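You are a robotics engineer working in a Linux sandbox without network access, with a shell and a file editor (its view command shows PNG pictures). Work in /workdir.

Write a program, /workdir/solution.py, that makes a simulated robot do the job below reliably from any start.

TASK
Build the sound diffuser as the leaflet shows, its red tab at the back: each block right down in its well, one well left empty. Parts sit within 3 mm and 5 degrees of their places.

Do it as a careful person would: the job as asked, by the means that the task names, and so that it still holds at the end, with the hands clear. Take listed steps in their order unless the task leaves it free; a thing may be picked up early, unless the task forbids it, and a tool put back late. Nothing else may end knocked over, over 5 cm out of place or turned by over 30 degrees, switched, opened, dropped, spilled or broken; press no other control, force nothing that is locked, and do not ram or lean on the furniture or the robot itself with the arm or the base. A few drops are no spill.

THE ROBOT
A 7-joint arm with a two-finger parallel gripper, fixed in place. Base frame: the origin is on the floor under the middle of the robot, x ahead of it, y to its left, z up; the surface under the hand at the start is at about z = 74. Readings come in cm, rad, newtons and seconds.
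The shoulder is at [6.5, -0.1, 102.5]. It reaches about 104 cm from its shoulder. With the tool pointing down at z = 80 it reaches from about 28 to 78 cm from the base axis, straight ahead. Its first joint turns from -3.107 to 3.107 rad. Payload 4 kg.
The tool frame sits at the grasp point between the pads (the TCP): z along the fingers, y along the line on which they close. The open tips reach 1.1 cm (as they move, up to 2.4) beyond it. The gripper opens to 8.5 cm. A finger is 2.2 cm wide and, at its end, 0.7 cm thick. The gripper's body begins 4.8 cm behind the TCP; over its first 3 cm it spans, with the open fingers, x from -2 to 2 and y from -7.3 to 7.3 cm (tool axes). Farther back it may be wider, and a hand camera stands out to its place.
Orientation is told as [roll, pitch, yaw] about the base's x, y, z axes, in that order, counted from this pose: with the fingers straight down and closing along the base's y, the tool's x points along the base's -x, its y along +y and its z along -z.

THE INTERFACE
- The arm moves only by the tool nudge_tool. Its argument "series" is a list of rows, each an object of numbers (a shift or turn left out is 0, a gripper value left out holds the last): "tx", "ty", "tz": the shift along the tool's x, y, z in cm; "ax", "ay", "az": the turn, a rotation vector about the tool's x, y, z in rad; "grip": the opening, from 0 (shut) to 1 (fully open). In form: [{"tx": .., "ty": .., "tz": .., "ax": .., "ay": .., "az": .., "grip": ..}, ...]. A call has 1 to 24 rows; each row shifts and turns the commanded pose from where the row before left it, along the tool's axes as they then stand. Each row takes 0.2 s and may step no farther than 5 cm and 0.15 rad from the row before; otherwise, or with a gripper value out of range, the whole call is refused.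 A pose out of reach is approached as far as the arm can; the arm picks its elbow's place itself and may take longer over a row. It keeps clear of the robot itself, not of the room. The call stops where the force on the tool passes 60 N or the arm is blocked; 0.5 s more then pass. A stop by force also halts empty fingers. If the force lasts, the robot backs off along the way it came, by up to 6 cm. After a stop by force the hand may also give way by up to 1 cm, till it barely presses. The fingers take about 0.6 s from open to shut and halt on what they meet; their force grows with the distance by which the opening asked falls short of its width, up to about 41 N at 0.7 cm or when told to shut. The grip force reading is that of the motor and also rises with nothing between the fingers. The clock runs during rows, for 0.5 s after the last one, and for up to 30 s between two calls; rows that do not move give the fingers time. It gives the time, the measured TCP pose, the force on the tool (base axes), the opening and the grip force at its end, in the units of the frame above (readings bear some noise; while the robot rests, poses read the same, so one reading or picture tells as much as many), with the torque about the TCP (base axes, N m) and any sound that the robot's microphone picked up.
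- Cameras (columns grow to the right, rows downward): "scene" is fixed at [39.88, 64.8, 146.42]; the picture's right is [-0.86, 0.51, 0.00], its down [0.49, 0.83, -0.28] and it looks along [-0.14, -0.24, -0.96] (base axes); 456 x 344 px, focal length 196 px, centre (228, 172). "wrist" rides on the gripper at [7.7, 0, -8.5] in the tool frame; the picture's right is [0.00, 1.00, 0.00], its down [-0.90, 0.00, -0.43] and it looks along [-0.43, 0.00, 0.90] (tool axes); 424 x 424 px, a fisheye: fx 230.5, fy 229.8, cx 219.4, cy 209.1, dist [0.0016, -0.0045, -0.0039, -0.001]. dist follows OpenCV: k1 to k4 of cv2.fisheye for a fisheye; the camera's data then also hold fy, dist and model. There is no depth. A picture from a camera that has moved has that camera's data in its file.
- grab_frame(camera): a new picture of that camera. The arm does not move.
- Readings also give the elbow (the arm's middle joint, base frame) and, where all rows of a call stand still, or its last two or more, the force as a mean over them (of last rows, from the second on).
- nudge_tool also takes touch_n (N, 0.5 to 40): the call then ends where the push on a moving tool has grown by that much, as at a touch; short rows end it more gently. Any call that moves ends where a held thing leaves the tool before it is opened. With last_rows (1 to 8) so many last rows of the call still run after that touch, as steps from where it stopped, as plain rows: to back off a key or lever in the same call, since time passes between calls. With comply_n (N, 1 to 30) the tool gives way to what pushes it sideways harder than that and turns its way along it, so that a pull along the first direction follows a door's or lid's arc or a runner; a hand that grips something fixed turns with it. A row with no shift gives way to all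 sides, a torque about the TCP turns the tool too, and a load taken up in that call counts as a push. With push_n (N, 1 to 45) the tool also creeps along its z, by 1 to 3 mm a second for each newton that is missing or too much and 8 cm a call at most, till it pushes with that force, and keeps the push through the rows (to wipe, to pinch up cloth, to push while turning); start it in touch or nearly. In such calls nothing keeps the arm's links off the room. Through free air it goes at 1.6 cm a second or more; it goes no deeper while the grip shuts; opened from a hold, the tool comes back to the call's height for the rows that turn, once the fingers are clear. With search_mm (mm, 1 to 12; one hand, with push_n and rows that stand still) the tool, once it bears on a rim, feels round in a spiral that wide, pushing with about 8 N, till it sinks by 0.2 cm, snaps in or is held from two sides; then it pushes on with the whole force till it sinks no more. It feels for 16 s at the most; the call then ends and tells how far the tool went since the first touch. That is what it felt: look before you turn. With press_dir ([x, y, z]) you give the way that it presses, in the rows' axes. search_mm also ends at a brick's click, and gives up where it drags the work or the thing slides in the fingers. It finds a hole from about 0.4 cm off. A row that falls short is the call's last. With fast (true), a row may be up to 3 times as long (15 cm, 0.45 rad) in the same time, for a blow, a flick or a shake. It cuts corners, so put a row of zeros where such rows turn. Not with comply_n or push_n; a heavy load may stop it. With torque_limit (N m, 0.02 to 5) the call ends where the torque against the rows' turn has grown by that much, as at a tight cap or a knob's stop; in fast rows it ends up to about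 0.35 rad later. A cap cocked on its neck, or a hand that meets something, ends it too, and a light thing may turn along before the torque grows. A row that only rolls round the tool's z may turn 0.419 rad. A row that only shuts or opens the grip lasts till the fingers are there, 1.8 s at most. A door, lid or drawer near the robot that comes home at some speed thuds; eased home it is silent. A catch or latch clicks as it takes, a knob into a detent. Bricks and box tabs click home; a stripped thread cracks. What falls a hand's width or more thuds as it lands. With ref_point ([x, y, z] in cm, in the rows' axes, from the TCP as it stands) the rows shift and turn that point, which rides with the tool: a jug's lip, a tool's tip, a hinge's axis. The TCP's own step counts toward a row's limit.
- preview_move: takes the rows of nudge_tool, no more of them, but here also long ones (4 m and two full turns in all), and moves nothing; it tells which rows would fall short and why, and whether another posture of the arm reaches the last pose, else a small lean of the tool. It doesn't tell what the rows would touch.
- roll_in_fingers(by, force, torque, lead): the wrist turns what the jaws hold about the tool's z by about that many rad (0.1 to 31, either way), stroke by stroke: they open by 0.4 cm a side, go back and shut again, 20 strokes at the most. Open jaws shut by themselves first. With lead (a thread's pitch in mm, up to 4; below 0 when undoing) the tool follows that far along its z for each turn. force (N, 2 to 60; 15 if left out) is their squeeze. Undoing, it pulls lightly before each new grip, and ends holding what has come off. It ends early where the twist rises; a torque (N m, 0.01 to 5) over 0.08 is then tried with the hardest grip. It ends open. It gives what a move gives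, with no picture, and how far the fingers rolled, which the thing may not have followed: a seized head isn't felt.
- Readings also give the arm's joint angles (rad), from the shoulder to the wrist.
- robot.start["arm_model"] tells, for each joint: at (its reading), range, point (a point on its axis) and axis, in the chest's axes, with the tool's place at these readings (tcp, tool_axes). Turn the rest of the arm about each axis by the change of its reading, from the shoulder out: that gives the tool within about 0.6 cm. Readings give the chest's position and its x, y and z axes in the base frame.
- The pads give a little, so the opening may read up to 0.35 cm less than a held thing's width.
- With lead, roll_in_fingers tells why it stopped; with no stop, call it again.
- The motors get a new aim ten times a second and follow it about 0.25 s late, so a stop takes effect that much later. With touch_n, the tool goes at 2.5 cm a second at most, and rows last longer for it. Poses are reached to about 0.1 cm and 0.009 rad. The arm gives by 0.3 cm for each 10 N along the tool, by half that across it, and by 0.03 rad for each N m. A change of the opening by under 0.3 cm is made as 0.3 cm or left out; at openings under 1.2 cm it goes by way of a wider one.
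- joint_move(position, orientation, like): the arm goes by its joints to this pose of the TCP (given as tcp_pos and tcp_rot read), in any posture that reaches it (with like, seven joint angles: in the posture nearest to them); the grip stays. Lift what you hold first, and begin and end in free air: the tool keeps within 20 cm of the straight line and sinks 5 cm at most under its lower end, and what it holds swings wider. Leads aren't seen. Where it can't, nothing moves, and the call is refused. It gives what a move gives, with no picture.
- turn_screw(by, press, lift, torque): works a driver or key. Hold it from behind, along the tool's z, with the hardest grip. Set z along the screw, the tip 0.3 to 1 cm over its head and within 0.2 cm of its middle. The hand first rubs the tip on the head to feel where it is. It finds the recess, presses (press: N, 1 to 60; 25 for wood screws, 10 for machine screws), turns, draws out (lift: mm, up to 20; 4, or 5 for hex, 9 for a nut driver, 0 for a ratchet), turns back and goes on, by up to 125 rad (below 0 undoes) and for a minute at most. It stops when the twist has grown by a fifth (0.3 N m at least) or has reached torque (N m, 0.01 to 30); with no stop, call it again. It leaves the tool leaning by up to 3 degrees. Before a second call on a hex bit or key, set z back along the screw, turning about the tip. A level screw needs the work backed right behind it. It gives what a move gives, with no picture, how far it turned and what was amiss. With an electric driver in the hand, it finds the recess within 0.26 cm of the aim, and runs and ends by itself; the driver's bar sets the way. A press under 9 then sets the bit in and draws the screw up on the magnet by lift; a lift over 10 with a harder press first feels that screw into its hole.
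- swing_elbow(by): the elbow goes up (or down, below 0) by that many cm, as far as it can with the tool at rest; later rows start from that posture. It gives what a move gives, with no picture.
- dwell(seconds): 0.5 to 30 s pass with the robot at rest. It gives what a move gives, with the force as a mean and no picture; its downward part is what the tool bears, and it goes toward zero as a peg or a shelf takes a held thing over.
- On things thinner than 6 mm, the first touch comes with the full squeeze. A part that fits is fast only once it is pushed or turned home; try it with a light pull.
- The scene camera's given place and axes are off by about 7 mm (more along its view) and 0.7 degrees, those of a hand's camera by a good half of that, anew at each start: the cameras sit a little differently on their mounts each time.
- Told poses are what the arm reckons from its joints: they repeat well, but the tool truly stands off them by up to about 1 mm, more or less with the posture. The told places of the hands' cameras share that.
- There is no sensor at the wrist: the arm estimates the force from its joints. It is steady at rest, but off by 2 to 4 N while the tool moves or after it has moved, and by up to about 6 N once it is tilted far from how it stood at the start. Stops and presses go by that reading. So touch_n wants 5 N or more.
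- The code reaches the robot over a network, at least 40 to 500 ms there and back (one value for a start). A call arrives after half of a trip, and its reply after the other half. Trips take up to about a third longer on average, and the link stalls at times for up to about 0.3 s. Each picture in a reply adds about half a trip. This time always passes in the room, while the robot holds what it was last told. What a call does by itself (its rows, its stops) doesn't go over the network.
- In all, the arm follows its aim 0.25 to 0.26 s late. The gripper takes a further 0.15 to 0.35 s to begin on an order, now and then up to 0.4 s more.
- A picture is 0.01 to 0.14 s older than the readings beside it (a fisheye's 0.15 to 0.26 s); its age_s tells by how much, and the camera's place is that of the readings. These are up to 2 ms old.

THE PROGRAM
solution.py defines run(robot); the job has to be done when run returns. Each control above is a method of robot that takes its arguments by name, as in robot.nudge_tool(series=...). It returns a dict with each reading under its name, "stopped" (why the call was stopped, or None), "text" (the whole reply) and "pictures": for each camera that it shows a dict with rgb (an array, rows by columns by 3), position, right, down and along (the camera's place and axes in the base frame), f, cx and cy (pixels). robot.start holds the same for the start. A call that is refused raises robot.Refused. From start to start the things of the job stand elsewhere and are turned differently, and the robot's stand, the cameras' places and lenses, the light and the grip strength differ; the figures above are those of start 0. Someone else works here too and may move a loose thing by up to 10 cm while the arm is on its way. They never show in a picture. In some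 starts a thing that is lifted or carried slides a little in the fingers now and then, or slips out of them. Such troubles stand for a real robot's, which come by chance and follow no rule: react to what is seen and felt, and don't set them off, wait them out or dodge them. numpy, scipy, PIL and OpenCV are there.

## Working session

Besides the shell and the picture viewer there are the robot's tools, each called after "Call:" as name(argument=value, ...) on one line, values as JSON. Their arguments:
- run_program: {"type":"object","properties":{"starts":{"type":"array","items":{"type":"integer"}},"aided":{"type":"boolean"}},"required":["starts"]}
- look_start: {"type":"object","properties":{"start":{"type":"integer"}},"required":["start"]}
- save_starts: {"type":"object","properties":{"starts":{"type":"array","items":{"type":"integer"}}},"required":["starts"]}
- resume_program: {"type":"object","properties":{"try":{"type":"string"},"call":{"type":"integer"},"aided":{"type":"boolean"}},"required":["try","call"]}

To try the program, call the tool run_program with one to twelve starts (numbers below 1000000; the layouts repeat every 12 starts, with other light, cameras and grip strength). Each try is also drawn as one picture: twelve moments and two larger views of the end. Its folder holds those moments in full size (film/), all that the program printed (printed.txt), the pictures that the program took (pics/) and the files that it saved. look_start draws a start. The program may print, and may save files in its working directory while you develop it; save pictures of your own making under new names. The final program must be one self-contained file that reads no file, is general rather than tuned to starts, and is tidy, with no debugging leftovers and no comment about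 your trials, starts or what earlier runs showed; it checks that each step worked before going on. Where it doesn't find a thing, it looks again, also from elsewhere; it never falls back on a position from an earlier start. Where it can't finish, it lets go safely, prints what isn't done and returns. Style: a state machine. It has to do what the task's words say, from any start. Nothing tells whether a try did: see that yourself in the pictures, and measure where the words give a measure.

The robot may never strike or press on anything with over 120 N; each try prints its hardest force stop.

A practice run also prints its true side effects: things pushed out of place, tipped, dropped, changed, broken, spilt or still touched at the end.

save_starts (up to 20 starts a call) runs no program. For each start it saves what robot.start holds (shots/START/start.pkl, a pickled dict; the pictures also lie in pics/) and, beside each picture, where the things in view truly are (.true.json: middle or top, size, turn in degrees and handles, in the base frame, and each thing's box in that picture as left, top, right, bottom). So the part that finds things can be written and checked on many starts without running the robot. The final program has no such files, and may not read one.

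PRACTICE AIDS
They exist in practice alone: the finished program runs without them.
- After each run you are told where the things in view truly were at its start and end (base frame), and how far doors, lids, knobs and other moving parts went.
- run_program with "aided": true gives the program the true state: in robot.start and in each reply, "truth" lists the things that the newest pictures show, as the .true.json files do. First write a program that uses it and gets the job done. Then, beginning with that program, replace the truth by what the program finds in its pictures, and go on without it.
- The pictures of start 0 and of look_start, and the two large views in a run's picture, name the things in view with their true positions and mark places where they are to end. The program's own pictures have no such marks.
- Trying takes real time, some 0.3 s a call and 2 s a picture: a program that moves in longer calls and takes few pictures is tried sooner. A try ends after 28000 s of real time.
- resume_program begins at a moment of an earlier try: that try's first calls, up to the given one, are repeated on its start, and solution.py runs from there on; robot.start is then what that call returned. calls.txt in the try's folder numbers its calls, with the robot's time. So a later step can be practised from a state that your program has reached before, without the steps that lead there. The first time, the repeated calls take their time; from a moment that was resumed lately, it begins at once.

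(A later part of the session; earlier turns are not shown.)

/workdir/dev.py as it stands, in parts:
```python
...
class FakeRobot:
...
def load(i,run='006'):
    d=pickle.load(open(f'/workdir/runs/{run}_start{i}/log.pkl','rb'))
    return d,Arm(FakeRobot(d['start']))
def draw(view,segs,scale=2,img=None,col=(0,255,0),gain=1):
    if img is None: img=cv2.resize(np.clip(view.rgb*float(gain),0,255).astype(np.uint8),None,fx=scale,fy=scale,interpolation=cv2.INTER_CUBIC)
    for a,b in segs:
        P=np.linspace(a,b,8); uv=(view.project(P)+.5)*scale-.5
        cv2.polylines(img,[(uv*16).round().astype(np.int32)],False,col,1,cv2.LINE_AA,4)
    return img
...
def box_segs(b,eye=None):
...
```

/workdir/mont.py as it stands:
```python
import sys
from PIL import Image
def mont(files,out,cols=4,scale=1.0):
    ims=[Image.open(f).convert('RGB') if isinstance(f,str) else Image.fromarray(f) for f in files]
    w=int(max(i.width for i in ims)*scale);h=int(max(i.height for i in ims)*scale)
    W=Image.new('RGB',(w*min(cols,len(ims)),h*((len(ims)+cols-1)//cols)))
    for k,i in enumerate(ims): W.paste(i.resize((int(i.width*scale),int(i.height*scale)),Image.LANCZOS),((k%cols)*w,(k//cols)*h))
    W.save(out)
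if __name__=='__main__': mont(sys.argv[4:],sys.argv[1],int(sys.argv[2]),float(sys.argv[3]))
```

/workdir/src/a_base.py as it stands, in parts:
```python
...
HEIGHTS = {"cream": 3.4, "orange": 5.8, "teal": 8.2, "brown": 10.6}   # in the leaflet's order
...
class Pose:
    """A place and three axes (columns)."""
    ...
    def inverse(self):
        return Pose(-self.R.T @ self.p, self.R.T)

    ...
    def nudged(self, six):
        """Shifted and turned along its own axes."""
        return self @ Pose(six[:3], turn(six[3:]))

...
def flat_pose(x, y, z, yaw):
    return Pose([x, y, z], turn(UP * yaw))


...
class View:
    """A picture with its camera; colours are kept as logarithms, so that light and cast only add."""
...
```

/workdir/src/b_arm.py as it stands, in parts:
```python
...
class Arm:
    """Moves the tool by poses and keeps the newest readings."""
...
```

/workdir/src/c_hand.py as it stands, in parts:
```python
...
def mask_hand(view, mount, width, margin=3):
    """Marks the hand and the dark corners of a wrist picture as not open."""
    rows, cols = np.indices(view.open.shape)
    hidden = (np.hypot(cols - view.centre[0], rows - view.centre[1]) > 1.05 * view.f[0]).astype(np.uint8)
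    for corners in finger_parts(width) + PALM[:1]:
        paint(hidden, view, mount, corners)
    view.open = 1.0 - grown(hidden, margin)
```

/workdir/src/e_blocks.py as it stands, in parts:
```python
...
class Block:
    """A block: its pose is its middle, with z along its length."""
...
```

```bash
cd /workdir; cat src/f_depth.py src/g_plan.py src/x_debug.py; cat dev.py; cat build.sh
```

```text
# ---------------------------------------------------------------- what else stands on the bench
FRAME_CORNERS = slab(HALF, [(HALF, 0), (HALF, RIM), (-HALF, RIM), (-HALF, 0)])


def relief(views, frame, blocks, focal=140.0, half=180):
    """Points (frame's axes) of whatever else rises from the bench, by matching pictures taken side by side."""
    reach = np.arange(-half, half + 1) / focal
    rays = np.dstack([*np.meshgrid(reach, reach), -np.ones((len(reach),) * 2)])
    eyes = [frame.into(view.pose.p) for view in views]
    images, masks, textures = [], [], []
    for view, eye in zip(views, eyes):
        colours, seen = view.unwarp(frame.out(eye + rays))
        colours = cv2.GaussianBlur(np.exp(colours / 2), (0, 0), 0.7)
        detail = colours - cv2.GaussianBlur(colours, (0, 0), 3)
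        power = np.sqrt(cv2.GaussianBlur((detail ** 2).mean(2), (0, 0), 2))
        images.append(detail / (power + 0.12)[..., None])
        masks.append(cv2.erode(seen.astype(np.float32), np.ones((5, 5), np.uint8)))
        known = np.zeros(view.open.shape, np.uint8)
        for corners in [frame.out(FRAME_CORNERS)] + [block.corners for block in blocks]:
            paint(known, view, view.pose, corners)
        textures.append(power * (view.sample(grown(known, 7), view.project(frame.out(eye + rays))) < 0.5))
    depth_maps = []
    for k, eye in enumerate(eyes):
        depths = 1 / np.linspace(1 / (eye[2] + 2.5), 1 / 12.0, 110)
        near = [j for j, other in enumerate(eyes) if 3 < np.linalg.norm(other - eye) < 17]
        costs = np.empty((len(depths), *rays.shape[:2]), np.float32)
        for level, depth in enumerate(depths):
            total, count = 0.6 * 0.5, 0.5
            for j in near:
                far = depth + eyes[j][2] - eye[2]
                shift = (eye - eyes[j])[:2] * focal / far + half * (1 - depth / far)
                warp = lambda image: cv2.warpAffine(image, np.c_[np.eye(2) * depth / far, shift], rays.shape[:2],
                                                    flags=cv2.INTER_LINEAR | cv2.WARP_INVERSE_MAP)
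                gap = cv2.transform(cv2.absdiff(images[k], warp(images[j])), np.full((1, 3), 1 / 3))
                seen = warp(masks[j])
                total, count = total + np.minimum(cv2.blur(gap, (5, 5)), 0.6) * seen, count + seen
            costs[level] = total / count
        best, least = costs.argmin(0), costs.min(0)
        costs[abs(np.arange(len(depths))[:, None, None] - best) < 4] = np.inf
        sure = (masks[k] > 0) & (textures[k] > 0.06) & (least < 0.85 * costs.min(0)) & (least < 0.42)
        depth_maps.append(np.where(sure, depths[best], np.nan))
    cloud = []
    for k, eye in enumerate(eyes):
        points = (eye + rays * depth_maps[k][..., None]).reshape(-1, 3)
        points = points[points[:, 2] > 1.2]
        agree, deny = np.zeros(len(points)), np.zeros(len(points))
        for j, other in enumerate(eyes):
            if j != k:
                depth = other[2] - points[:, 2]
                col, row = np.round((points - other)[:, :2].T * focal / depth + half).astype(int)
                inside = (np.minimum(col, row) >= 0) & (np.maximum(col, row) <= 2 * half)
                gap = np.where(inside, depth_maps[j][row * inside, col * inside] - depth, np.nan)
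                agree += abs(gap) < 0.9
                deny += gap > 2.0
        cloud.append(points[(agree >= 2) & (agree > deny) | (agree == 1) & (deny == 0)])
    cloud = np.vstack(cloud)
    bare, looks = 0, 0
    for view in views:
        colours, seen = view.unwarp(frame.out(cloud))
        bare, looks = bare + (seen & is_bench(colours - view.table)), looks + seen
    return solid_part(cloud[bare < 0.5 * looks])


def is_bench(colours):
    """Whether colours, taken against the bench's, are the bench's own."""
    return (abs(chroma(colours)).max(-1) < 0.06) & (abs(colours[..., 1]) < 0.3)


def solid_part(points):
    """The points less the specks that hang in the air."""
    points = points[abs(points).max(1) < 70]
    cells = tuple((points + [70, 70, 0]).astype(int).T)
    counts = np.zeros((141, 141, 71), np.int32)
    np.add.at(counts, cells, 1)
    labels, number = ndimage.label(counts >= 3, np.ones((3, 3, 3)))
    sizes = np.bincount(labels.ravel())
    keep = (sizes >= 14) & (ndimage.sum(counts, labels, np.arange(number + 1)) >= 250)
    keep[0] = False
    return points[keep[labels[cells]]]


# ---------------------------------------------------------------- room for the hand
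class Room:
    """Distances to the bench, the frame, given blocks, and other things (each taken as a column)."""

    CELL, SIZE, HIGH = 0.5, 60.0, 40.0

    def __init__(self, frame, cloud):
        self.frame = frame
        cells = int(2 * self.SIZE / self.CELL)
        cloud = cloud[abs(cloud[:, :2]).max(1) < self.SIZE - self.CELL]
        self.heights = np.zeros((cells, cells))
        np.maximum.at(self.heights, tuple(np.round((cloud[:, :2] + self.SIZE) / self.CELL).astype(int).T), cloud[:, 2])
        free = np.arange(0, self.HIGH, self.CELL) >= self.heights[..., None]
        free[0, 0, 0] = False
        self.field = ndimage.distance_transform_edt(free, self.CELL).astype(np.float32)

    def gaps(self, points, blocks):
        """Each point's distance to the nearest thing, as far as it is under 4 cm."""
        local = self.frame.into(points)
        gaps = ndimage.map_coordinates(self.field, (local + [self.SIZE, self.SIZE, 0]).T / self.CELL, order=1, mode="nearest")
        beyond = np.c_[abs(local[:, :2]) - HALF, local[:, 2] - RIM]
        to_frame = np.linalg.norm(np.maximum(beyond, 0), axis=1) + np.minimum(beyond.max(1), 0)
        gaps = np.minimum.reduce([gaps - 0.4, local[:, 2], to_frame, np.full(len(gaps), 4.0)])
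        for block in blocks:
            near = (points[:, 2] < block.top + 4) & (abs(points[:, :2] - block.pose.p[:2]).max(1) < block.half[2] + 6)
            if near.any():
                gaps[near] = np.minimum(gaps[near], block.distance(points[near]))
        return gaps

    def hand_gap(self, tool, width, blocks):
        points, extra = hand_points(round(width, 1))
        return (self.gaps(tool.out(points), blocks) - extra).min()

    def load_gap(self, block, blocks):
        return self.gaps(skin(block.corners, 1.0), blocks).min()


def worry(gap):
    """What a tight gap costs a plan."""
    return 6 * np.exp(-gap / 0.25) + 1.2 * np.exp(-gap / 1.2)


def grip_pose(block, heading, lean, depth):
    """The tool's pose that takes a standing block by its top, the pads' lowest corner that deep."""
    R = tool_axes(heading, lean)
    middle = depth - 1.1 * abs(np.sin(lean))
    tip = np.r_[block.pose.p[:2], block.top - middle] + unit(heading) * np.tan(lean) * middle / 2
    return Pose(tip - R[:, 2] * tip_reach(SIDE), R)


def four_ways(pose):
    return pose.heading + np.arange(4) * np.pi / 2


RELEASE = 4.9                               # the opening that lets a block go


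class Planner:
    def __init__(self, arm, room):
        self.arm, self.room = arm, room

    def strain(self, tool, rise):
        """What the posture costs, with a straight lift of this much; infinite where the arm can't."""
        slack = min(self.arm.slack(tool), self.arm.slack(tool.shifted(UP * rise)))
        swivel = abs(self.arm.swivel(tool))
        if slack < 0.6 or swivel > 2.75 or self.arm.wrist_bend(tool) > 1.93:
            return np.inf
        return 1.5 * np.exp(-slack / 1.0) + 0.06 * swivel ** 3

    def pick_cost(self, tool, block, others):
        """The cost of taking the block from this pose, and the best opening to come down with."""
        strain = self.strain(tool, self.room.frame.p[2] + 12.0 - (block.top - 2 * block.half[2]))
        if np.isinf(strain):
            return np.inf, None
        options = []
        for width in (4.7, 5.2, 6.0):
            gap = self.room.hand_gap(tool, width, others)
            options.append((worry(gap) + worry((width - SIDE) / 2) if gap > 0.05 else np.inf, width))
        cost, width = min(options)
        return cost + strain, width

    def place_cost(self, tool, goal, others):
        strain = self.strain(tool, max([b.top for b in others if b.distance(goal.pose.p) < 8] + [TABLE + RIM]) + 1 - TABLE)
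        if np.isinf(strain):
            return np.inf
        gap = self.room.hand_gap(tool, RELEASE, others)
        return 0.5 * worry(gap) + strain if gap > 0.1 else np.inf

    def transfer(self, block, goals, others):
        """The cheapest way to bring a standing block to one of the goals: (cost, grip, opening, goal, pose there)."""
        best = (np.inf,)
        depth = min(2.0, FLOOR + HEIGHTS[block.kind] - RIM - 0.3)
        for degrees in (10, 5, 15, 0, 20, -5, -10, 25, -15, 30, -20, 35, -25, 40, -30, 45):
            lean = np.radians(degrees)
            base = 0.3 * abs(degrees - 3) / 10 + 0.12 * max(0, abs(degrees) - 15)
            if base >= best[0]:
                continue
            picks = [(*self.pick_cost(tool, block, others), tool)
                     for tool in (grip_pose(block, h, lean, depth) for h in four_ways(block.pose))]
            cost, width, grip = min(picks, key=lambda pick: pick[0])
            if base + cost >= best[0]:
                continue
            for goal in goals:
                for heading in four_ways(goal.pose):
                    there = grip_pose(goal, heading, lean, depth)
                    total = base + cost + self.place_cost(there, goal, others)
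                    if total < best[0]:
                        best = total, grip, width, goal, there
        return best

    def route(self, goal, width, blocks, load=None, margin=1.5):
        """Stations from the tool's pose to the goal: straight up, across at the least clear height, straight down."""
        start = self.arm.pose
        low = max(start.p[2], goal.p[2])
        for height in np.arange(low, max(low + 1, TABLE + 40), 1.5):
            up, over = (self.arm.within_reach(Pose([*pose.p[:2], height], pose.R), 0.4) for pose in (start, goal))
            across = [self.arm.within_reach(pose, 0.4) for pose in self.arm.path(up, over, 3.0)]
            if all(self.room.hand_gap(pose, width, blocks) > margin
                   and (load is None or self.room.load_gap(load.at(pose @ load.pose), blocks) > margin)
                   for pose in [up] + across):
                break
        return up, across, goal


import pickle, time as _t, traceback
_L=open('dbg.txt','w'); _PICS=[]; _J=[None]
np.set_printoptions(suppress=True,precision=3,linewidth=200)
def dbg(*a): print(*a,file=_L,flush=True)
class _Spy:
    def __init__(s,r): s._r=r; s.start=r.start; s.Refused=r.Refused; s.n=0; s.truth=None
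    def __getattr__(s,name):
        f=getattr(s._r,name)
        def call(**k):
            s.n+=1; o=f(**k)
            if name=='grab_frame':
                s.truth=o.get('truth'); j=_J[0]
                _PICS.append(dict(call=s.n,pic=o['pictures'][k['camera']],truth=s.truth,width=j.arm.width,state=j._state,held=None if j.held is None else (j.held.kind,j.held.pose.p,j.held.pose.R),
                    blocks=[(b.kind,b.pose.p,b.pose.R) for b in j.blocks()],frame=None if j.frame is None else (j.frame.p,j.frame.R),error=j.error,well=j.well,seated=list(j.seated)))
            elif 'tcp_pos' in o:
                extra=[l for l in o['text'].split('\n') if l.split(':')[0] not in ('time_s','tcp_pos','tcp_rot','contact_force','ft_torque','gripper_width','gripper_force','joint angles','elbow','chest position','chest axes',"joints allow a turn about the tool's z of")]
                dbg(f"    #{s.n} {name} n={len(k.get('series',[]))} t={o['time_s']} p={o['tcp_pos']} F={o['contact_force']} w={o['gripper_width']} gf={o['gripper_force']} q={np.round(o['joint angles'],1).tolist()}",o['stopped'] or '',*extra)
            return o
        return call
def _near_truth(spy,p):
    T=[t for t in spy.truth or [] if t['name']=='diffuser block']
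    if not T: return ''
    t=min(T,key=lambda t:np.linalg.norm(np.array(t['centre'])-p))
    return f"truth-est {np.array(t['centre'])-p} yaw {t['yaw']} tilt {t['tilt']}"
_fb=fit_block
def fit_block(views,block,*a,**k):
    o=_fb(views,block,*a,**k)
    if len(views)==1 and _J[0]._state!='survey': dbg(f"   fit#{_J[0].robot.n} {o.kind} score {o.score:.2f}/{o.shown} moved {o.pose.p-block.pose.p} {np.degrees(turn_between(block.pose.R,o.pose.R)).round(1)} yaw {np.degrees(o.pose.heading):.1f} tilt {np.degrees(np.arccos(min(1,abs(o.pose.R[2,2])))):.1f}",_near_truth(_J[0].robot,o.pose.p))
    return o
_ff=fit_frame
def fit_frame(view,frame,*a,**k):
    o=_ff(view,frame,*a,**k); dbg(f"   frame {o[0].p-frame.p} {np.degrees(o[0].heading-frame.heading):.2f} n={o[1]}"); return o
_init=Job.__init__
def _i(s,r): _init(s,r); _J[0]=s; s._state=''
Job.__init__=_i
def _wrap(name):
    f=getattr(Job,name)
    def g(s):
        s._state=name; dbg(f"{name} #{s.robot.n}"); o=f(s)
        if name=='choose' and s.block is not None and hasattr(s,'grip'): dbg('   ',s.block.kind,s.block.pose.p,s.well,np.degrees(heading_and_lean(s.grip.R)).round(),s.opening)
        if name=='survey': dbg('   ',s.error,s.frame.p,[(b.kind[0],int(b.upright),round(float(b.score),2)) for b in s.loose],list(s.seated))
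        if name=='align' and hasattr(s,'miss'): dbg('    miss',s.miss)
        if name=='insert' and hasattr(s,'seat'): dbg('    above seat',s.arm.pose.p-s.seat.p)
        return o
    g.__name__=name
    setattr(Job,name,g)
import inspect
for _n in getattr(Job,'STATES',None) or 'find_frame survey choose approach grasp carry align insert release lost finish calibrate read_leaflet take_stock inspect set_down verify clear_away'.split():
    if hasattr(Job,_n): _wrap(_n)
_run=run
def run(robot):
    t0=_t.process_time()
    try: _run(_Spy(robot))
    except Exception: dbg(traceback.format_exc()); raise
    finally:
        dbg('cpu',_t.process_time()-t0); pickle.dump(dict(start=robot.start,pics=_PICS),open('log.pkl','wb'))
import sys,pickle,time,glob,os
from PIL import Image
from mont import mont
for f in sorted(glob.glob('/workdir/src/[a-w]_*.py')): exec(compile(open(f).read(),f,'exec'))
class FakeRobot:
    def __init__(s,start): s.start=start
def load(i,run='006'):
    d=pickle.load(open(f'/workdir/runs/{run}_start{i}/log.pkl','rb'))
    return d,Arm(FakeRobot(d['start']))
def draw(view,segs,scale=2,img=None,col=(0,255,0),gain=1):
    if img is None: img=cv2.resize(np.clip(view.rgb*float(gain),0,255).astype(np.uint8),None,fx=scale,fy=scale,interpolation=cv2.INTER_CUBIC)
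    for a,b in segs:
        P=np.linspace(a,b,8); uv=(view.project(P)+.5)*scale-.5
        cv2.polylines(img,[(uv*16).round().astype(np.int32)],False,col,1,cv2.LINE_AA,4)
    return img
def hull_segs(c):
    n=len(c)//2
    return [(c[i+k*n],c[(i+1)%n+k*n]) for k in(0,1) for i in range(n)]+[(c[i],c[i+n]) for i in range(n)]
import json
def truth(i):
    T=json.load(open(f'/workdir/shots/{i}/pics/000_scene.true.json'))['things']
    return [(min(HEIGHTS,key=lambda k:abs(HEIGHTS[k]-t['size'][2])),flat_pose(*t['centre'],np.radians(t['yaw']))) for t in T if t['name']=='diffuser block']
def views(i):
    C=pickle.load(open('/workdir/calib.pkl','rb'))[i]
    d,a=load(i); V=[View(x['pic']) for x in d['views']]
    for v in V: mask_hand(v,a.mount,8.53); v.pose=v.told.nudged(C[:6])
    return V,flat_pose(*C[6:10]),a
def box_segs(b,eye=None):
    S=[]
    for ax in range(3):
        i,j=(ax+1)%3,(ax+2)%3
        for si in(1,-1):
            for sj in(1,-1):
                if eye is not None:
                    l=b.pose.into(eye)
                    if si*l[i]<b.half[i] and sj*l[j]<b.half[j]: continue
                p=np.zeros((2,3)); p[:,ax]=[-1,1]; p[:,i]=si; p[:,j]=sj
                S.append(b.pose.out(p*b.half))
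    return S
def show_edges(v,B,scale=4,reach=2,**k):
    im=draw(v,[s for b in B for s in box_segs(b,v.pose.p)],scale)
    for b in B:
        for u in find_edges(v,b,reach,[o for o in B if o is not b],**k)[1]: cv2.circle(im,(((u+.5)*scale-.5)*16).round().astype(int).tolist(),20,(255,0,255),-1,cv2.LINE_AA,4)
    return im
#!/bin/sh
cd /workdir; cat src/[a-w]_*.py > solution.py; [ "$1" = dbg ] && cat src/x_debug.py >> solution.py; python3 -m py_compile solution.py
```

```bash
cd /workdir; wc runs/007_start2/dbg.txt; head -120 runs/007_start2/dbg.txt | cut -c1-220
```

```text
  554  9322 57351 runs/007_start2/dbg.txt
find_frame #0
    #1 nudge_tool n=4 t=2.7 p=[31.34, 28.22, 107.04] F=[-0.2, -0.4, -1.6] w=8.53 gf=0.0 q=[0.7, 0.2, -0.1, 1.6, 0.0, 1.4, 2.3] 
    #2 swing_elbow n=0 t=3.5 p=[31.33, 28.22, 107.01] F=[-0.3, -0.3, -1.6] w=8.53 gf=0.0 q=[0.7, 0.2, -0.1, 1.6, 0.0, 1.4, 2.3]  out of reach, approached as far as the arm can: row 1
survey #2
    #3 nudge_tool n=20 t=8.1 p=[48.19, 15.78, 107.29] F=[0.3, -1.0, -1.2] w=8.53 gf=0.1 q=[0.4, 0.1, 0.3, 1.7, -0.3, 1.0, 0.8] 
    #5 nudge_tool n=5 t=9.9 p=[40.0, 22.95, 107.29] F=[0.6, -2.0, -1.8] w=8.53 gf=0.1 q=[0.6, -0.0, 0.1, 1.9, -0.1, 0.9, 0.4] 
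    #7 nudge_tool n=5 t=11.6 p=[31.81, 30.39, 107.23] F=[-0.3, -1.7, -2.5] w=8.53 gf=0.1 q=[0.8, -0.0, -0.1, 1.9, 0.0, 0.9, -0.0] 
    #9 nudge_tool n=5 t=13.4 p=[23.7, 37.71, 107.28] F=[0.6, -1.3, -1.1] w=8.53 gf=0.0 q=[0.9, 0.0, -0.3, 1.8, 0.2, 1.0, -0.5] 
    #11 nudge_tool n=5 t=15.1 p=[15.56, 45.07, 107.27] F=[0.1, -1.3, -1.8] w=8.53 gf=0.1 q=[1.2, 0.2, -0.3, 1.7, 0.4, 1.0, -0.9] 
    #13 nudge_tool n=5 t=16.9 p=[22.92, 53.21, 107.18] F=[-0.7, 0.0, -1.2] w=8.53 gf=0.0 q=[1.2, 0.4, -0.3, 1.4, 0.4, 1.1, -0.7] 
    #15 nudge_tool n=5 t=18.6 p=[31.06, 45.81, 107.36] F=[-0.6, 0.2, -1.4] w=8.53 gf=0.1 q=[0.9, 0.3, -0.3, 1.5, 0.2, 1.0, -0.4] 
    #17 nudge_tool n=5 t=20.4 p=[39.28, 38.53, 107.32] F=[-0.7, -0.5, -1.5] w=8.53 gf=0.0 q=[0.7, 0.2, -0.3, 1.6, 0.1, 0.9, -0.1] 
    #19 nudge_tool n=5 t=22.1 p=[47.4, 31.14, 107.32] F=[-0.9, -1.2, -0.5] w=8.53 gf=0.1 q=[0.4, 0.3, -0.2, 1.6, -0.0, 1.0, 0.2] 
    #21 nudge_tool n=5 t=23.9 p=[55.54, 23.8, 107.33] F=[-0.7, 0.4, -1.9] w=8.53 gf=0.1 q=[0.2, 0.3, -0.2, 1.4, -0.1, 1.0, 0.5] 
    #23 nudge_tool n=8 t=27.6 p=[38.52, 40.01, 104.01] F=[1.5, -0.6, -1.7] w=8.53 gf=0.2 q=[0.8, 0.3, -0.2, 1.5, 0.1, 1.1, -0.2] 
    #24 nudge_tool n=6 t=29.6 p=[40.71, 42.24, 90.09] F=[-1.7, -0.7, -1.5] w=8.53 gf=0.0 q=[1.0, 0.4, 0.1, 2.0, 0.4, 0.1, -0.5] 
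    #26 nudge_tool n=7 t=31.7 p=[40.68, 42.08, 90.05] F=[-0.3, -1.0, -1.4] w=8.53 gf=0.0 q=[0.8, 0.7, -0.1, 1.4, 0.1, 1.1, -0.2] 
    #28 nudge_tool n=13 t=35.1 p=[40.04, 41.38, 91.2] F=[-0.3, -0.1, -1.1] w=8.53 gf=0.0 q=[0.5, 0.7, -0.5, 1.4, 0.3, 1.1, 1.1] 
    #30 nudge_tool n=13 t=38.4 p=[40.6, 42.18, 87.11] F=[-1.0, -1.3, -1.3] w=8.53 gf=0.0 q=[0.9, 0.6, -0.0, 1.8, 0.1, 0.5, -0.2] 
    #32 nudge_tool n=13 t=41.9 p=[39.99, 41.37, 91.07] F=[-0.2, -0.5, -1.7] w=8.53 gf=0.1 q=[1.2, 0.7, 0.4, 1.4, -0.2, 1.1, -1.4] 
    [-0.484  0.34   0.01  -0.007  0.008  0.005] [40.491 42.669 74.041] [('c', 1, 0.84), ('t', 1, 0.81), ('t', 1, 0.81), ('c', 1, 0.82), ('t', 1, 0.8), ('o', 1, 0.79), ('b', 1, 0.78), ('b', 1, 0.77), ('b', 1, 0.77), ('o',
choose #33
    cream [30.038 22.261 75.741] (0, 1) [55.  5.] 6.0
approach #33
    #34 nudge_tool n=19 t=59.8 p=[29.92, 21.99, 83.54] F=[-0.8, -0.5, -1.4] w=6.05 gf=0.0 q=[0.7, 0.4, 0.0, 2.3, -0.1, 0.4, 0.3] 
   fit#35 cream score 0.82/33 moved [-0.008 -0.089  0.   ] [ 0.   0.  -0.2] yaw 54.8 tilt 0.0 truth-est [ 0.07  -0.072 -0.041] yaw -35.0 tilt 0
grasp #35
    #36 nudge_tool n=7 t=62.7 p=[30.05, 21.98, 78.56] F=[0.1, -0.3, -1.2] w=6.05 gf=0.0 q=[0.7, 0.5, 0.0, 2.3, -0.1, 0.2, 0.3] 
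    #37 nudge_tool n=3 t=64.5 p=[30.05, 21.99, 78.59] F=[-0.1, -0.3, -0.9] w=3.8 gf=22.4 q=[0.7, 0.5, 0.0, 2.3, -0.1, 0.2, 0.3]  mean force: [-0.01, -0.28, -0.91]
carry #37
    #38 nudge_tool n=19 t=69.0 p=[43.57, 48.64, 82.14] F=[-0.5, 0.3, -1.4] w=3.8 gf=21.8 q=[1.0, 0.9, 0.1, 1.3, -0.1, 0.9, -0.1] 
align #38
   fit#39 cream score 0.70/22 moved [0.298 0.197 1.031] [ 2.1  1.3 -0.4] yaw 44.2 tilt 3.0 truth-est [-0.293 -0.228 -1.009] yaw -45.0 tilt 0
   frame [-0.009  0.034  0.   ] 0.05 n=10
    #40 nudge_tool n=3 t=70.3 p=[43.14, 48.45, 82.19] F=[-0.7, -0.5, -1.4] w=3.8 gf=21.5 q=[1.0, 0.8, 0.1, 1.3, -0.0, 0.9, -0.1] 
    #41 nudge_tool n=3 t=71.5 p=[43.25, 48.68, 80.7] F=[0.7, 0.0, 4.3] w=3.8 gf=21.4 q=[1.0, 0.9, 0.1, 1.3, -0.1, 0.8, -0.1] 
   fit#42 cream score 0.85/22 moved [0.173 0.271 0.509] [ 2.8 -2.2 -1.9] yaw 42.9 tilt 4.0 truth-est [-0.455 -0.516 -1.535] yaw -44.0 tilt 2
   frame [0.022 0.034 0.   ] 0.03 n=13
    #43 nudge_tool n=3 t=72.9 p=[43.21, 48.72, 80.63] F=[2.6, 1.9, 13.0] w=3.85 gf=22.0 q=[1.0, 0.9, 0.1, 1.3, -0.0, 0.9, -0.1] 
   fit#44 cream score 0.73/21 moved [-0.284  0.036 -0.268] [ 4.1  1.4 -4.1] yaw 40.5 tilt 4.4 truth-est [-0.114 -0.673 -1.153] yaw -43.0 tilt 2
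   frame [-0.019  0.005  0.   ] 0.01 n=11
    #45 nudge_tool n=4 t=74.5 p=[42.92, 48.59, 80.31] F=[2.4, 9.6, 13.2] w=3.85 gf=21.9 q=[1.1, 0.9, 0.2, 1.3, 0.0, 0.9, -0.1] 
   fit#46 cream score 0.71/20 moved [0.016 0.282 0.366] [ 0.6 -4.8 -0.5] yaw 44.2 tilt 5.3 truth-est [ 0.081 -0.733 -1.294] yaw -40.0 tilt 10
   frame [-0.001 -0.067  0.   ] 0.01 n=11
    #47 nudge_tool n=3 t=75.9 p=[42.88, 48.44, 79.97] F=[0.7, 14.5, 12.8] w=3.85 gf=22.4 q=[1.1, 0.9, 0.2, 1.2, 0.0, 1.0, -0.1] 
   fit#48 cream score 0.76/20 moved [0.249 0.187 0.637] [-1.6 -3.   2.2] yaw 47.5 tilt 3.3 truth-est [-0.016 -0.7   -1.408] yaw -38.0 tilt 12
   frame [-0.018 -0.055  0.   ] -0.00 n=8
    #49 nudge_tool n=3 t=77.3 p=[43.37, 47.08, 78.94] F=[0.4, 7.9, 7.4] w=3.8 gf=22.1 q=[1.0, 1.0, 0.2, 1.1, 0.0, 1.1, -0.1] 
    miss [0.064 0.718 3.13 ]
insert #49
    #50 nudge_tool n=16 t=78.8 p=[43.37, 47.08, 78.93] F=[-0.5, 0.5, -1.2] w=3.8 gf=22.2 q=[1.0, 1.0, 0.2, 1.1, 0.0, 1.1, -0.1] stopped in row 4: the force on the tool changed by as much as was asked; the commanded pose 
    above seat [ 0.423 -0.81   2.092]
release #50
    #51 nudge_tool n=3 t=80.4 p=[43.37, 47.08, 78.93] F=[-1.1, 0.6, -1.3] w=4.92 gf=0.3 q=[1.0, 1.0, 0.2, 1.1, 0.0, 1.1, -0.1]  mean force: [-0.96, 0.49, -1.28]
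    #52 nudge_tool n=4 t=81.8 p=[43.34, 47.11, 83.91] F=[-0.8, 0.4, -2.0] w=4.88 gf=0.1 q=[1.0, 0.9, 0.2, 1.1, 0.0, 1.2, -0.1] 
choose #53
    cream [10.237 41.737 75.741] (2, 1) [29.  5.] 6.0
approach #53
    #54 nudge_tool n=18 t=87.1 p=[10.17, 41.56, 83.54] F=[0.7, -0.8, 0.6] w=6.0 gf=0.0 q=[1.7, 0.5, 0.2, 2.0, -0.0, 0.6, -1.0] 
   fit#55 cream score 0.83/33 moved [-0.068  0.005  0.   ] [ 0.   0.  -1.3] yaw 117.3 tilt 0.0 truth-est [ 0.031 -0.042 -0.041] yaw -62.0 tilt 0
grasp #55
    #56 nudge_tool n=7 t=90.0 p=[10.18, 41.53, 78.56] F=[0.6, 1.2, -1.0] w=6.0 gf=0.0 q=[1.7, 0.6, 0.2, 2.0, -0.1, 0.5, -1.0] 
    #57 nudge_tool n=3 t=91.6 p=[10.19, 41.52, 78.55] F=[0.6, 1.1, -1.0] w=3.8 gf=22.2 q=[1.7, 0.6, 0.2, 2.0, -0.1, 0.5, -1.0]  mean force: [0.53, 1.07, -1.04]
carry #57
    #58 nudge_tool n=20 t=96.3 p=[37.24, 42.48, 82.29] F=[0.8, 0.8, -2.7] w=3.8 gf=22.1 q=[1.0, 0.7, 0.0, 1.6, -0.0, 0.7, -0.1] 
align #58
   fit#59 cream score 0.79/19 moved [0.077 0.294 0.752] [ 1.6 -0.2 -0. ] yaw 134.3 tilt 1.7 truth-est [-0.022 -0.346 -0.823] yaw -46.0 tilt 1
   frame [-0.036 -0.124  0.   ] 0.01 n=39
    #60 nudge_tool n=3 t=97.6 p=[37.26, 42.05, 82.29] F=[0.1, 0.5, -3.8] w=3.8 gf=21.8 q=[1.0, 0.7, 0.1, 1.7, -0.0, 0.7, -0.1] 
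    #61 nudge_tool n=3 t=98.8 p=[37.3, 42.27, 80.68] F=[1.7, 0.7, -0.3] w=3.8 gf=21.7 q=[1.0, 0.7, 0.1, 1.7, -0.0, 0.7, -0.1] 
   fit#62 cream score 0.74/21 moved [0.191 0.384 0.67 ] [-2.6  1.8  0.7] yaw 135.6 tilt 2.8 truth-est [-0.21  -0.712 -1.507] yaw -45.0 tilt 1
   frame [-0.022 -0.131  0.   ] 0.03 n=34
    #63 nudge_tool n=3 t=100.2 p=[37.39, 42.23, 80.66] F=[4.7, 6.7, 6.6] w=3.8 gf=21.9 q=[0.9, 0.7, 0.0, 1.6, -0.0, 0.7, -0.1] 
   fit#64 cream score 0.87/22 moved [-0.164 -0.435 -1.224] [-2.8 -0.6  0.1] yaw 135.3 tilt 4.1 truth-est [-0.111 -0.259 -0.295] yaw -45.0 tilt 1
   frame [-0.016 -0.135  0.   ] 0.03 n=37
    #65 nudge_tool n=3 t=101.5 p=[37.0, 41.79, 80.74] F=[0.5, 1.6, 2.1] w=3.8 gf=21.5 q=[1.0, 0.8, 0.1, 1.6, -0.1, 0.8, -0.1] 
   fit#66 cream score 0.88/19 moved [0.    0.038 0.403] [ 3.2  0.4 -0. ] yaw 134.7 tilt 4.1 truth-est [-0.085 -0.282 -0.614] yaw -45.0 tilt 4
   frame [-0.016 -0.127  0.   ] -0.07 n=34
    #67 nudge_tool n=3 t=102.9 p=[37.25, 41.9, 80.79] F=[-2.7, -2.6, 3.5] w=3.8 gf=22.0 q=[1.0, 0.7, 0.1, 1.6, -0.1, 0.7, -0.1] 
   fit#68 cream score 0.84/20 moved [0.18  0.286 0.893] [2.7 1.8 1.8] yaw 136.9 tilt 4.1 truth-est [-0.216 -0.57  -1.473] yaw -45.0 tilt 1
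   frame [ 0.01  -0.113  0.   ] -0.01 n=38
    #69 nudge_tool n=3 t=104.3 p=[37.32, 42.14, 80.5] F=[-1.8, -2.6, 13.7] w=3.85 gf=21.8 q=[0.9, 0.7, 0.0, 1.7, -0.1, 0.6, -0.1] 
    miss [ 0.044 -0.168  3.35 ]
insert #69
    #70 nudge_tool n=22 t=106.1 p=[37.58, 42.38, 79.82] F=[-1.3, 0.3, -2.4] w=3.85 gf=21.5 q=[0.9, 0.7, 0.0, 1.7, -0.1, 0.6, -0.1] stopped in row 6: the force on the tool changed by as much as was asked; the commanded po
    above seat [0.486 0.477 2.402]
release #70
    #71 nudge_tool n=3 t=107.7 p=[37.59, 42.39, 79.83] F=[-1.4, 0.2, -2.2] w=4.92 gf=0.1 q=[0.9, 0.7, 0.0, 1.7, -0.1, 0.6, -0.1]  mean force: [-1.36, 0.24, -2.19]
    #72 nudge_tool n=4 t=109.1 p=[37.61, 42.41, 84.88] F=[-0.5, 0.3, -2.1] w=4.92 gf=0.1 q=[0.9, 0.6, 0.0, 1.7, -0.1, 0.7, -0.1] 
choose #73
    cream [19.981 34.428 75.741] (3, 0) [42.  5.] 6.0
approach #73
    #74 nudge_tool n=12 t=113.2 p=[19.92, 34.21, 83.53] F=[0.5, -0.9, -1.1] w=6.0 gf=0.1 q=[1.3, 0.4, 0.1, 2.1, 0.0, 0.5, -0.5] 
   fit#75 cream score 0.75/33 moved [-0.035 -0.069  0.   ] [ 0.  0. -1.] yaw 130.9 tilt 0.0 truth-est [ 0.054 -0.058 -0.041] yaw 42.0 tilt 0
grasp #75
    #76 nudge_tool n=7 t=116.2 p=[19.88, 34.22, 78.51] F=[-0.2, -2.1, -1.1] w=6.0 gf=0.0 q=[1.3, 0.6, 0.1, 2.2, -0.0, 0.3, -0.5] 
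    #77 nudge_tool n=3 t=117.9 p=[19.88, 34.21, 78.51] F=[-0.3, -2.1, -1.1] w=3.8 gf=21.6 q=[1.3, 0.6, 0.1, 2.2, -0.0, 0.3, -0.5]  mean force: [-0.19, -2.07, -1.02]
carry #77
    #78 nudge_tool n=12 t=119.3 p=[20.13, 34.36, 85.95] F=[-1.3, 0.0, -1.5] w=2.73 gf=0.1 q=[1.3, 0.4, 0.1, 2.1, 0.0, 0.6, -0.5] stopped in row 5: the held thing left the tool; the commanded pose is now the measured one 
align #78
    miss [ 0.044 -0.168  3.35 ]
lost #78
    #79 nudge_tool n=3 t=121.3 p=[20.16, 34.36, 85.97] F=[-1.7, 0.8, -1.1] w=8.53 gf=0.0 q=[1.3, 0.4, 0.1, 2.1, 0.0, 0.6, -0.5]  mean force: [-1.64, 0.5, -1.08]
survey #79
    #80 nudge_tool n=8 t=123.5 p=[20.11, 34.32, 106.98] F=[0.6, -0.5, -0.7] w=8.53 gf=0.0 q=[1.3, 0.1, 0.1, 1.7, 0.0, 1.3, -0.5] 
    #81 nudge_tool n=6 t=125.8 p=[15.0, 48.47, 107.31] F=[-0.1, -2.9, -0.4] w=8.53 gf=0.1 q=[1.4, 0.2, -0.1, 1.6, 0.3, 1.1, -0.9] 
    #83 nudge_tool n=5 t=127.6 p=[22.92, 40.45, 107.33] F=[-1.1, 1.1, -1.2] w=8.53 gf=0.1 q=[1.2, 0.1, -0.1, 1.8, 0.2, 1.0, -0.6] 
    #85 nudge_tool n=5 t=129.3 p=[30.61, 32.78, 107.39] F=[-0.2, -0.7, -2.0] w=8.53 gf=0.0 q=[1.0, -0.0, 0.1, 1.9, 0.1, 0.9, -0.2] 
    #87 nudge_tool n=5 t=131.1 p=[38.42, 24.9, 107.42] F=[0.8, -1.4, -1.0] w=8.53 gf=0.0 q=[0.8, -0.0, 0.2, 1.9, -0.1, 0.9, 0.2] 
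    #89 nudge_tool n=5 t=132.8 p=[46.16, 17.13, 107.33] F=[-0.4, -1.7, -2.0] w=8.53 gf=0.1 q=[0.7, 0.1, 0.4, 1.8, -0.3, 1.0, 0.6] 
    #91 nudge_tool n=5 t=134.6 p=[53.94, 24.88, 107.24] F=[-1.2, 0.8, -1.9] w=8.53 gf=0.0 q=[0.7, 0.3, 0.5, 1.5, -0.4, 1.0, 0.6] 
    #93 nudge_tool n=5 t=136.3 p=[46.19, 32.73, 107.28] F=[-0.2, -0.8, -1.2] w=8.53 gf=0.2 q=[1.0, 0.2, 0.4, 1.6, -0.2, 1.0, 0.3] 
    #95 nudge_tool n=5 t=138.1 p=[38.45, 40.49, 107.28] F=[-1.8, -0.6, -1.0] w=8.53 gf=0.0 q=[1.2, 0.2, 0.4, 1.6, -0.1, 1.0, -0.1] 
    #97 nudge_tool n=5 t=139.8 p=[30.61, 48.34, 107.23] F=[-0.8, -0.1, -1.2] w=8.53 gf=0.0 q=[1.4, 0.3, 0.4, 1.5, 0.0, 1.0, -0.3] 
    #99 nudge_tool n=5 t=141.6 p=[22.89, 56.13, 107.28] F=[-0.8, -0.8, -2.5] w=8.53 gf=0.1 q=[1.6, 0.4, 0.3, 1.3, 0.1, 1.1, -0.5] 
    [-0.484  0.34   0.01  -0.007  0.008  0.005] [40.491 42.669 74.041] [('c', 1, 0.85), ('c', 1, 0.83), ('t', 1, 0.83), ('t', 1, 0.83), ('t', 1, 0.83), ('o', 1, 0.82), ('b', 1, 0.8), ('o', 1, 0.78), ('b', 1, 0.77), ('o',
choose #100
    cream [15.088 34.67  75.741] (3, 0) [75.  5.] 6.0
approach #100
    #101 nudge_tool n=18 t=157.8 p=[15.15, 34.39, 83.6] F=[-0.6, 0.2, -0.1] w=6.05 gf=0.0 q=[1.4, 0.4, 0.1, 2.2, -0.1, 0.5, 0.1] 
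```

```bash
cd /workdir; cat >> dev.py <<'E'
def runlog(run):
    d=pickle.load(open(f'/workdir/runs/{run}/log.pkl','rb')); a=Arm(FakeRobot(d['start']))
    return d,a
def pview(p,a):
    v=View(p['pic']); v.pose=v.told.nudged(p['error']); mask_hand(v,a.mount.nudged(p['error']),p['width'])
    v.tool=v.told@a.mount.inverse()
    return v
def tblocks(p):
    out=[]
    for t in p['truth'] or []:
        if t['name']=='diffuser block':
            k=min(HEIGHTS,key=lambda k:abs(HEIGHTS[k]-t['size'][2]))
            out.append((Block(k,flat_pose(*t['centre'],np.radians(t['yaw']))),t))
    return out
E
cat > t10.py <<'E'
from dev import *
d,a=runlog('007_start2')
P=[p for p in d['pics'] if p['state']=='align']
print(P[0]['truth'][0:3])
ims=[]; last=None
for p in P:
    if p['well']==last: continue
    last=p['well']
    v=pview(p,a)
    h=Block(p['held'][0],v.tool@Pose(p['held'][1],p['held'][2]))
    tb,t=min(tblocks(p),key=lambda b:np.linalg.norm(b[0].pose.p-h.pose.p))
    print(p['call'],h.kind,tb.pose.p-h.pose.p,t['tilt'])
    im=draw(v,box_segs(h,v.pose.p),2)
    ims.append(im[250:,150:720])
mont(ims[:12],'v/a.png',3,1)
E
python3 t10.py
```

```text
[{'name': 'diffuser block', 'centre': [44.5, 27.4, 78.1], 'size': [3.8, 3.8, 8.2], 'yaw': -3.0, 'tilt': 0, 'foot_top_z': [74.0, 82.2]}, {'name': 'diffuser block', 'centre': [28.3, 33.6, 75.7], 'size': [3.8, 3.8, 3.4], 'yaw': -37.0, 'tilt': 0, 'foot_top_z': [74.0, 77.4]}, {'name': 'diffuser block', 'centre': [59.5, 34.2, 79.3], 'size': [3.8, 3.8, 10.6], 'yaw': 45.0, 'tilt': 0, 'foot_top_z': [74.0, 84.6]}]
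39 cream [ 0.00505424 -0.03119666  0.02249962] 0
59 cream [ 0.05549264 -0.05127907 -0.0702025 ] 1
106 cream [ 0.0398383  -0.09012255 -0.01862498] 0
127 cream [-0.10304356  0.06581059  0.02192909] 0
146 orange [ 0.01637287 -0.01967815 -0.04761775] 0
163 orange [-0.0051266  -0.07613014 -0.03883605] 1
183 orange [-0.06195422 -0.09341148  0.01396298] 0
203 teal [-0.03398587 -0.03698597 -0.05801341] 1
223 teal [-0.08308166 -0.05766132  0.02903471] 1
244 teal [-0.03248799  0.10211796 -0.06025436] 0
260 teal [-0.0408845   0.03585358  0.02899698] 1
280 brown [ 0.05403084 -0.18610311 -0.03130643] 1
300 brown [ 0.03213176 -0.1265152  -0.01310617] 1
320 brown [-0.03550073 -0.07499407 -0.06081625] 1
```

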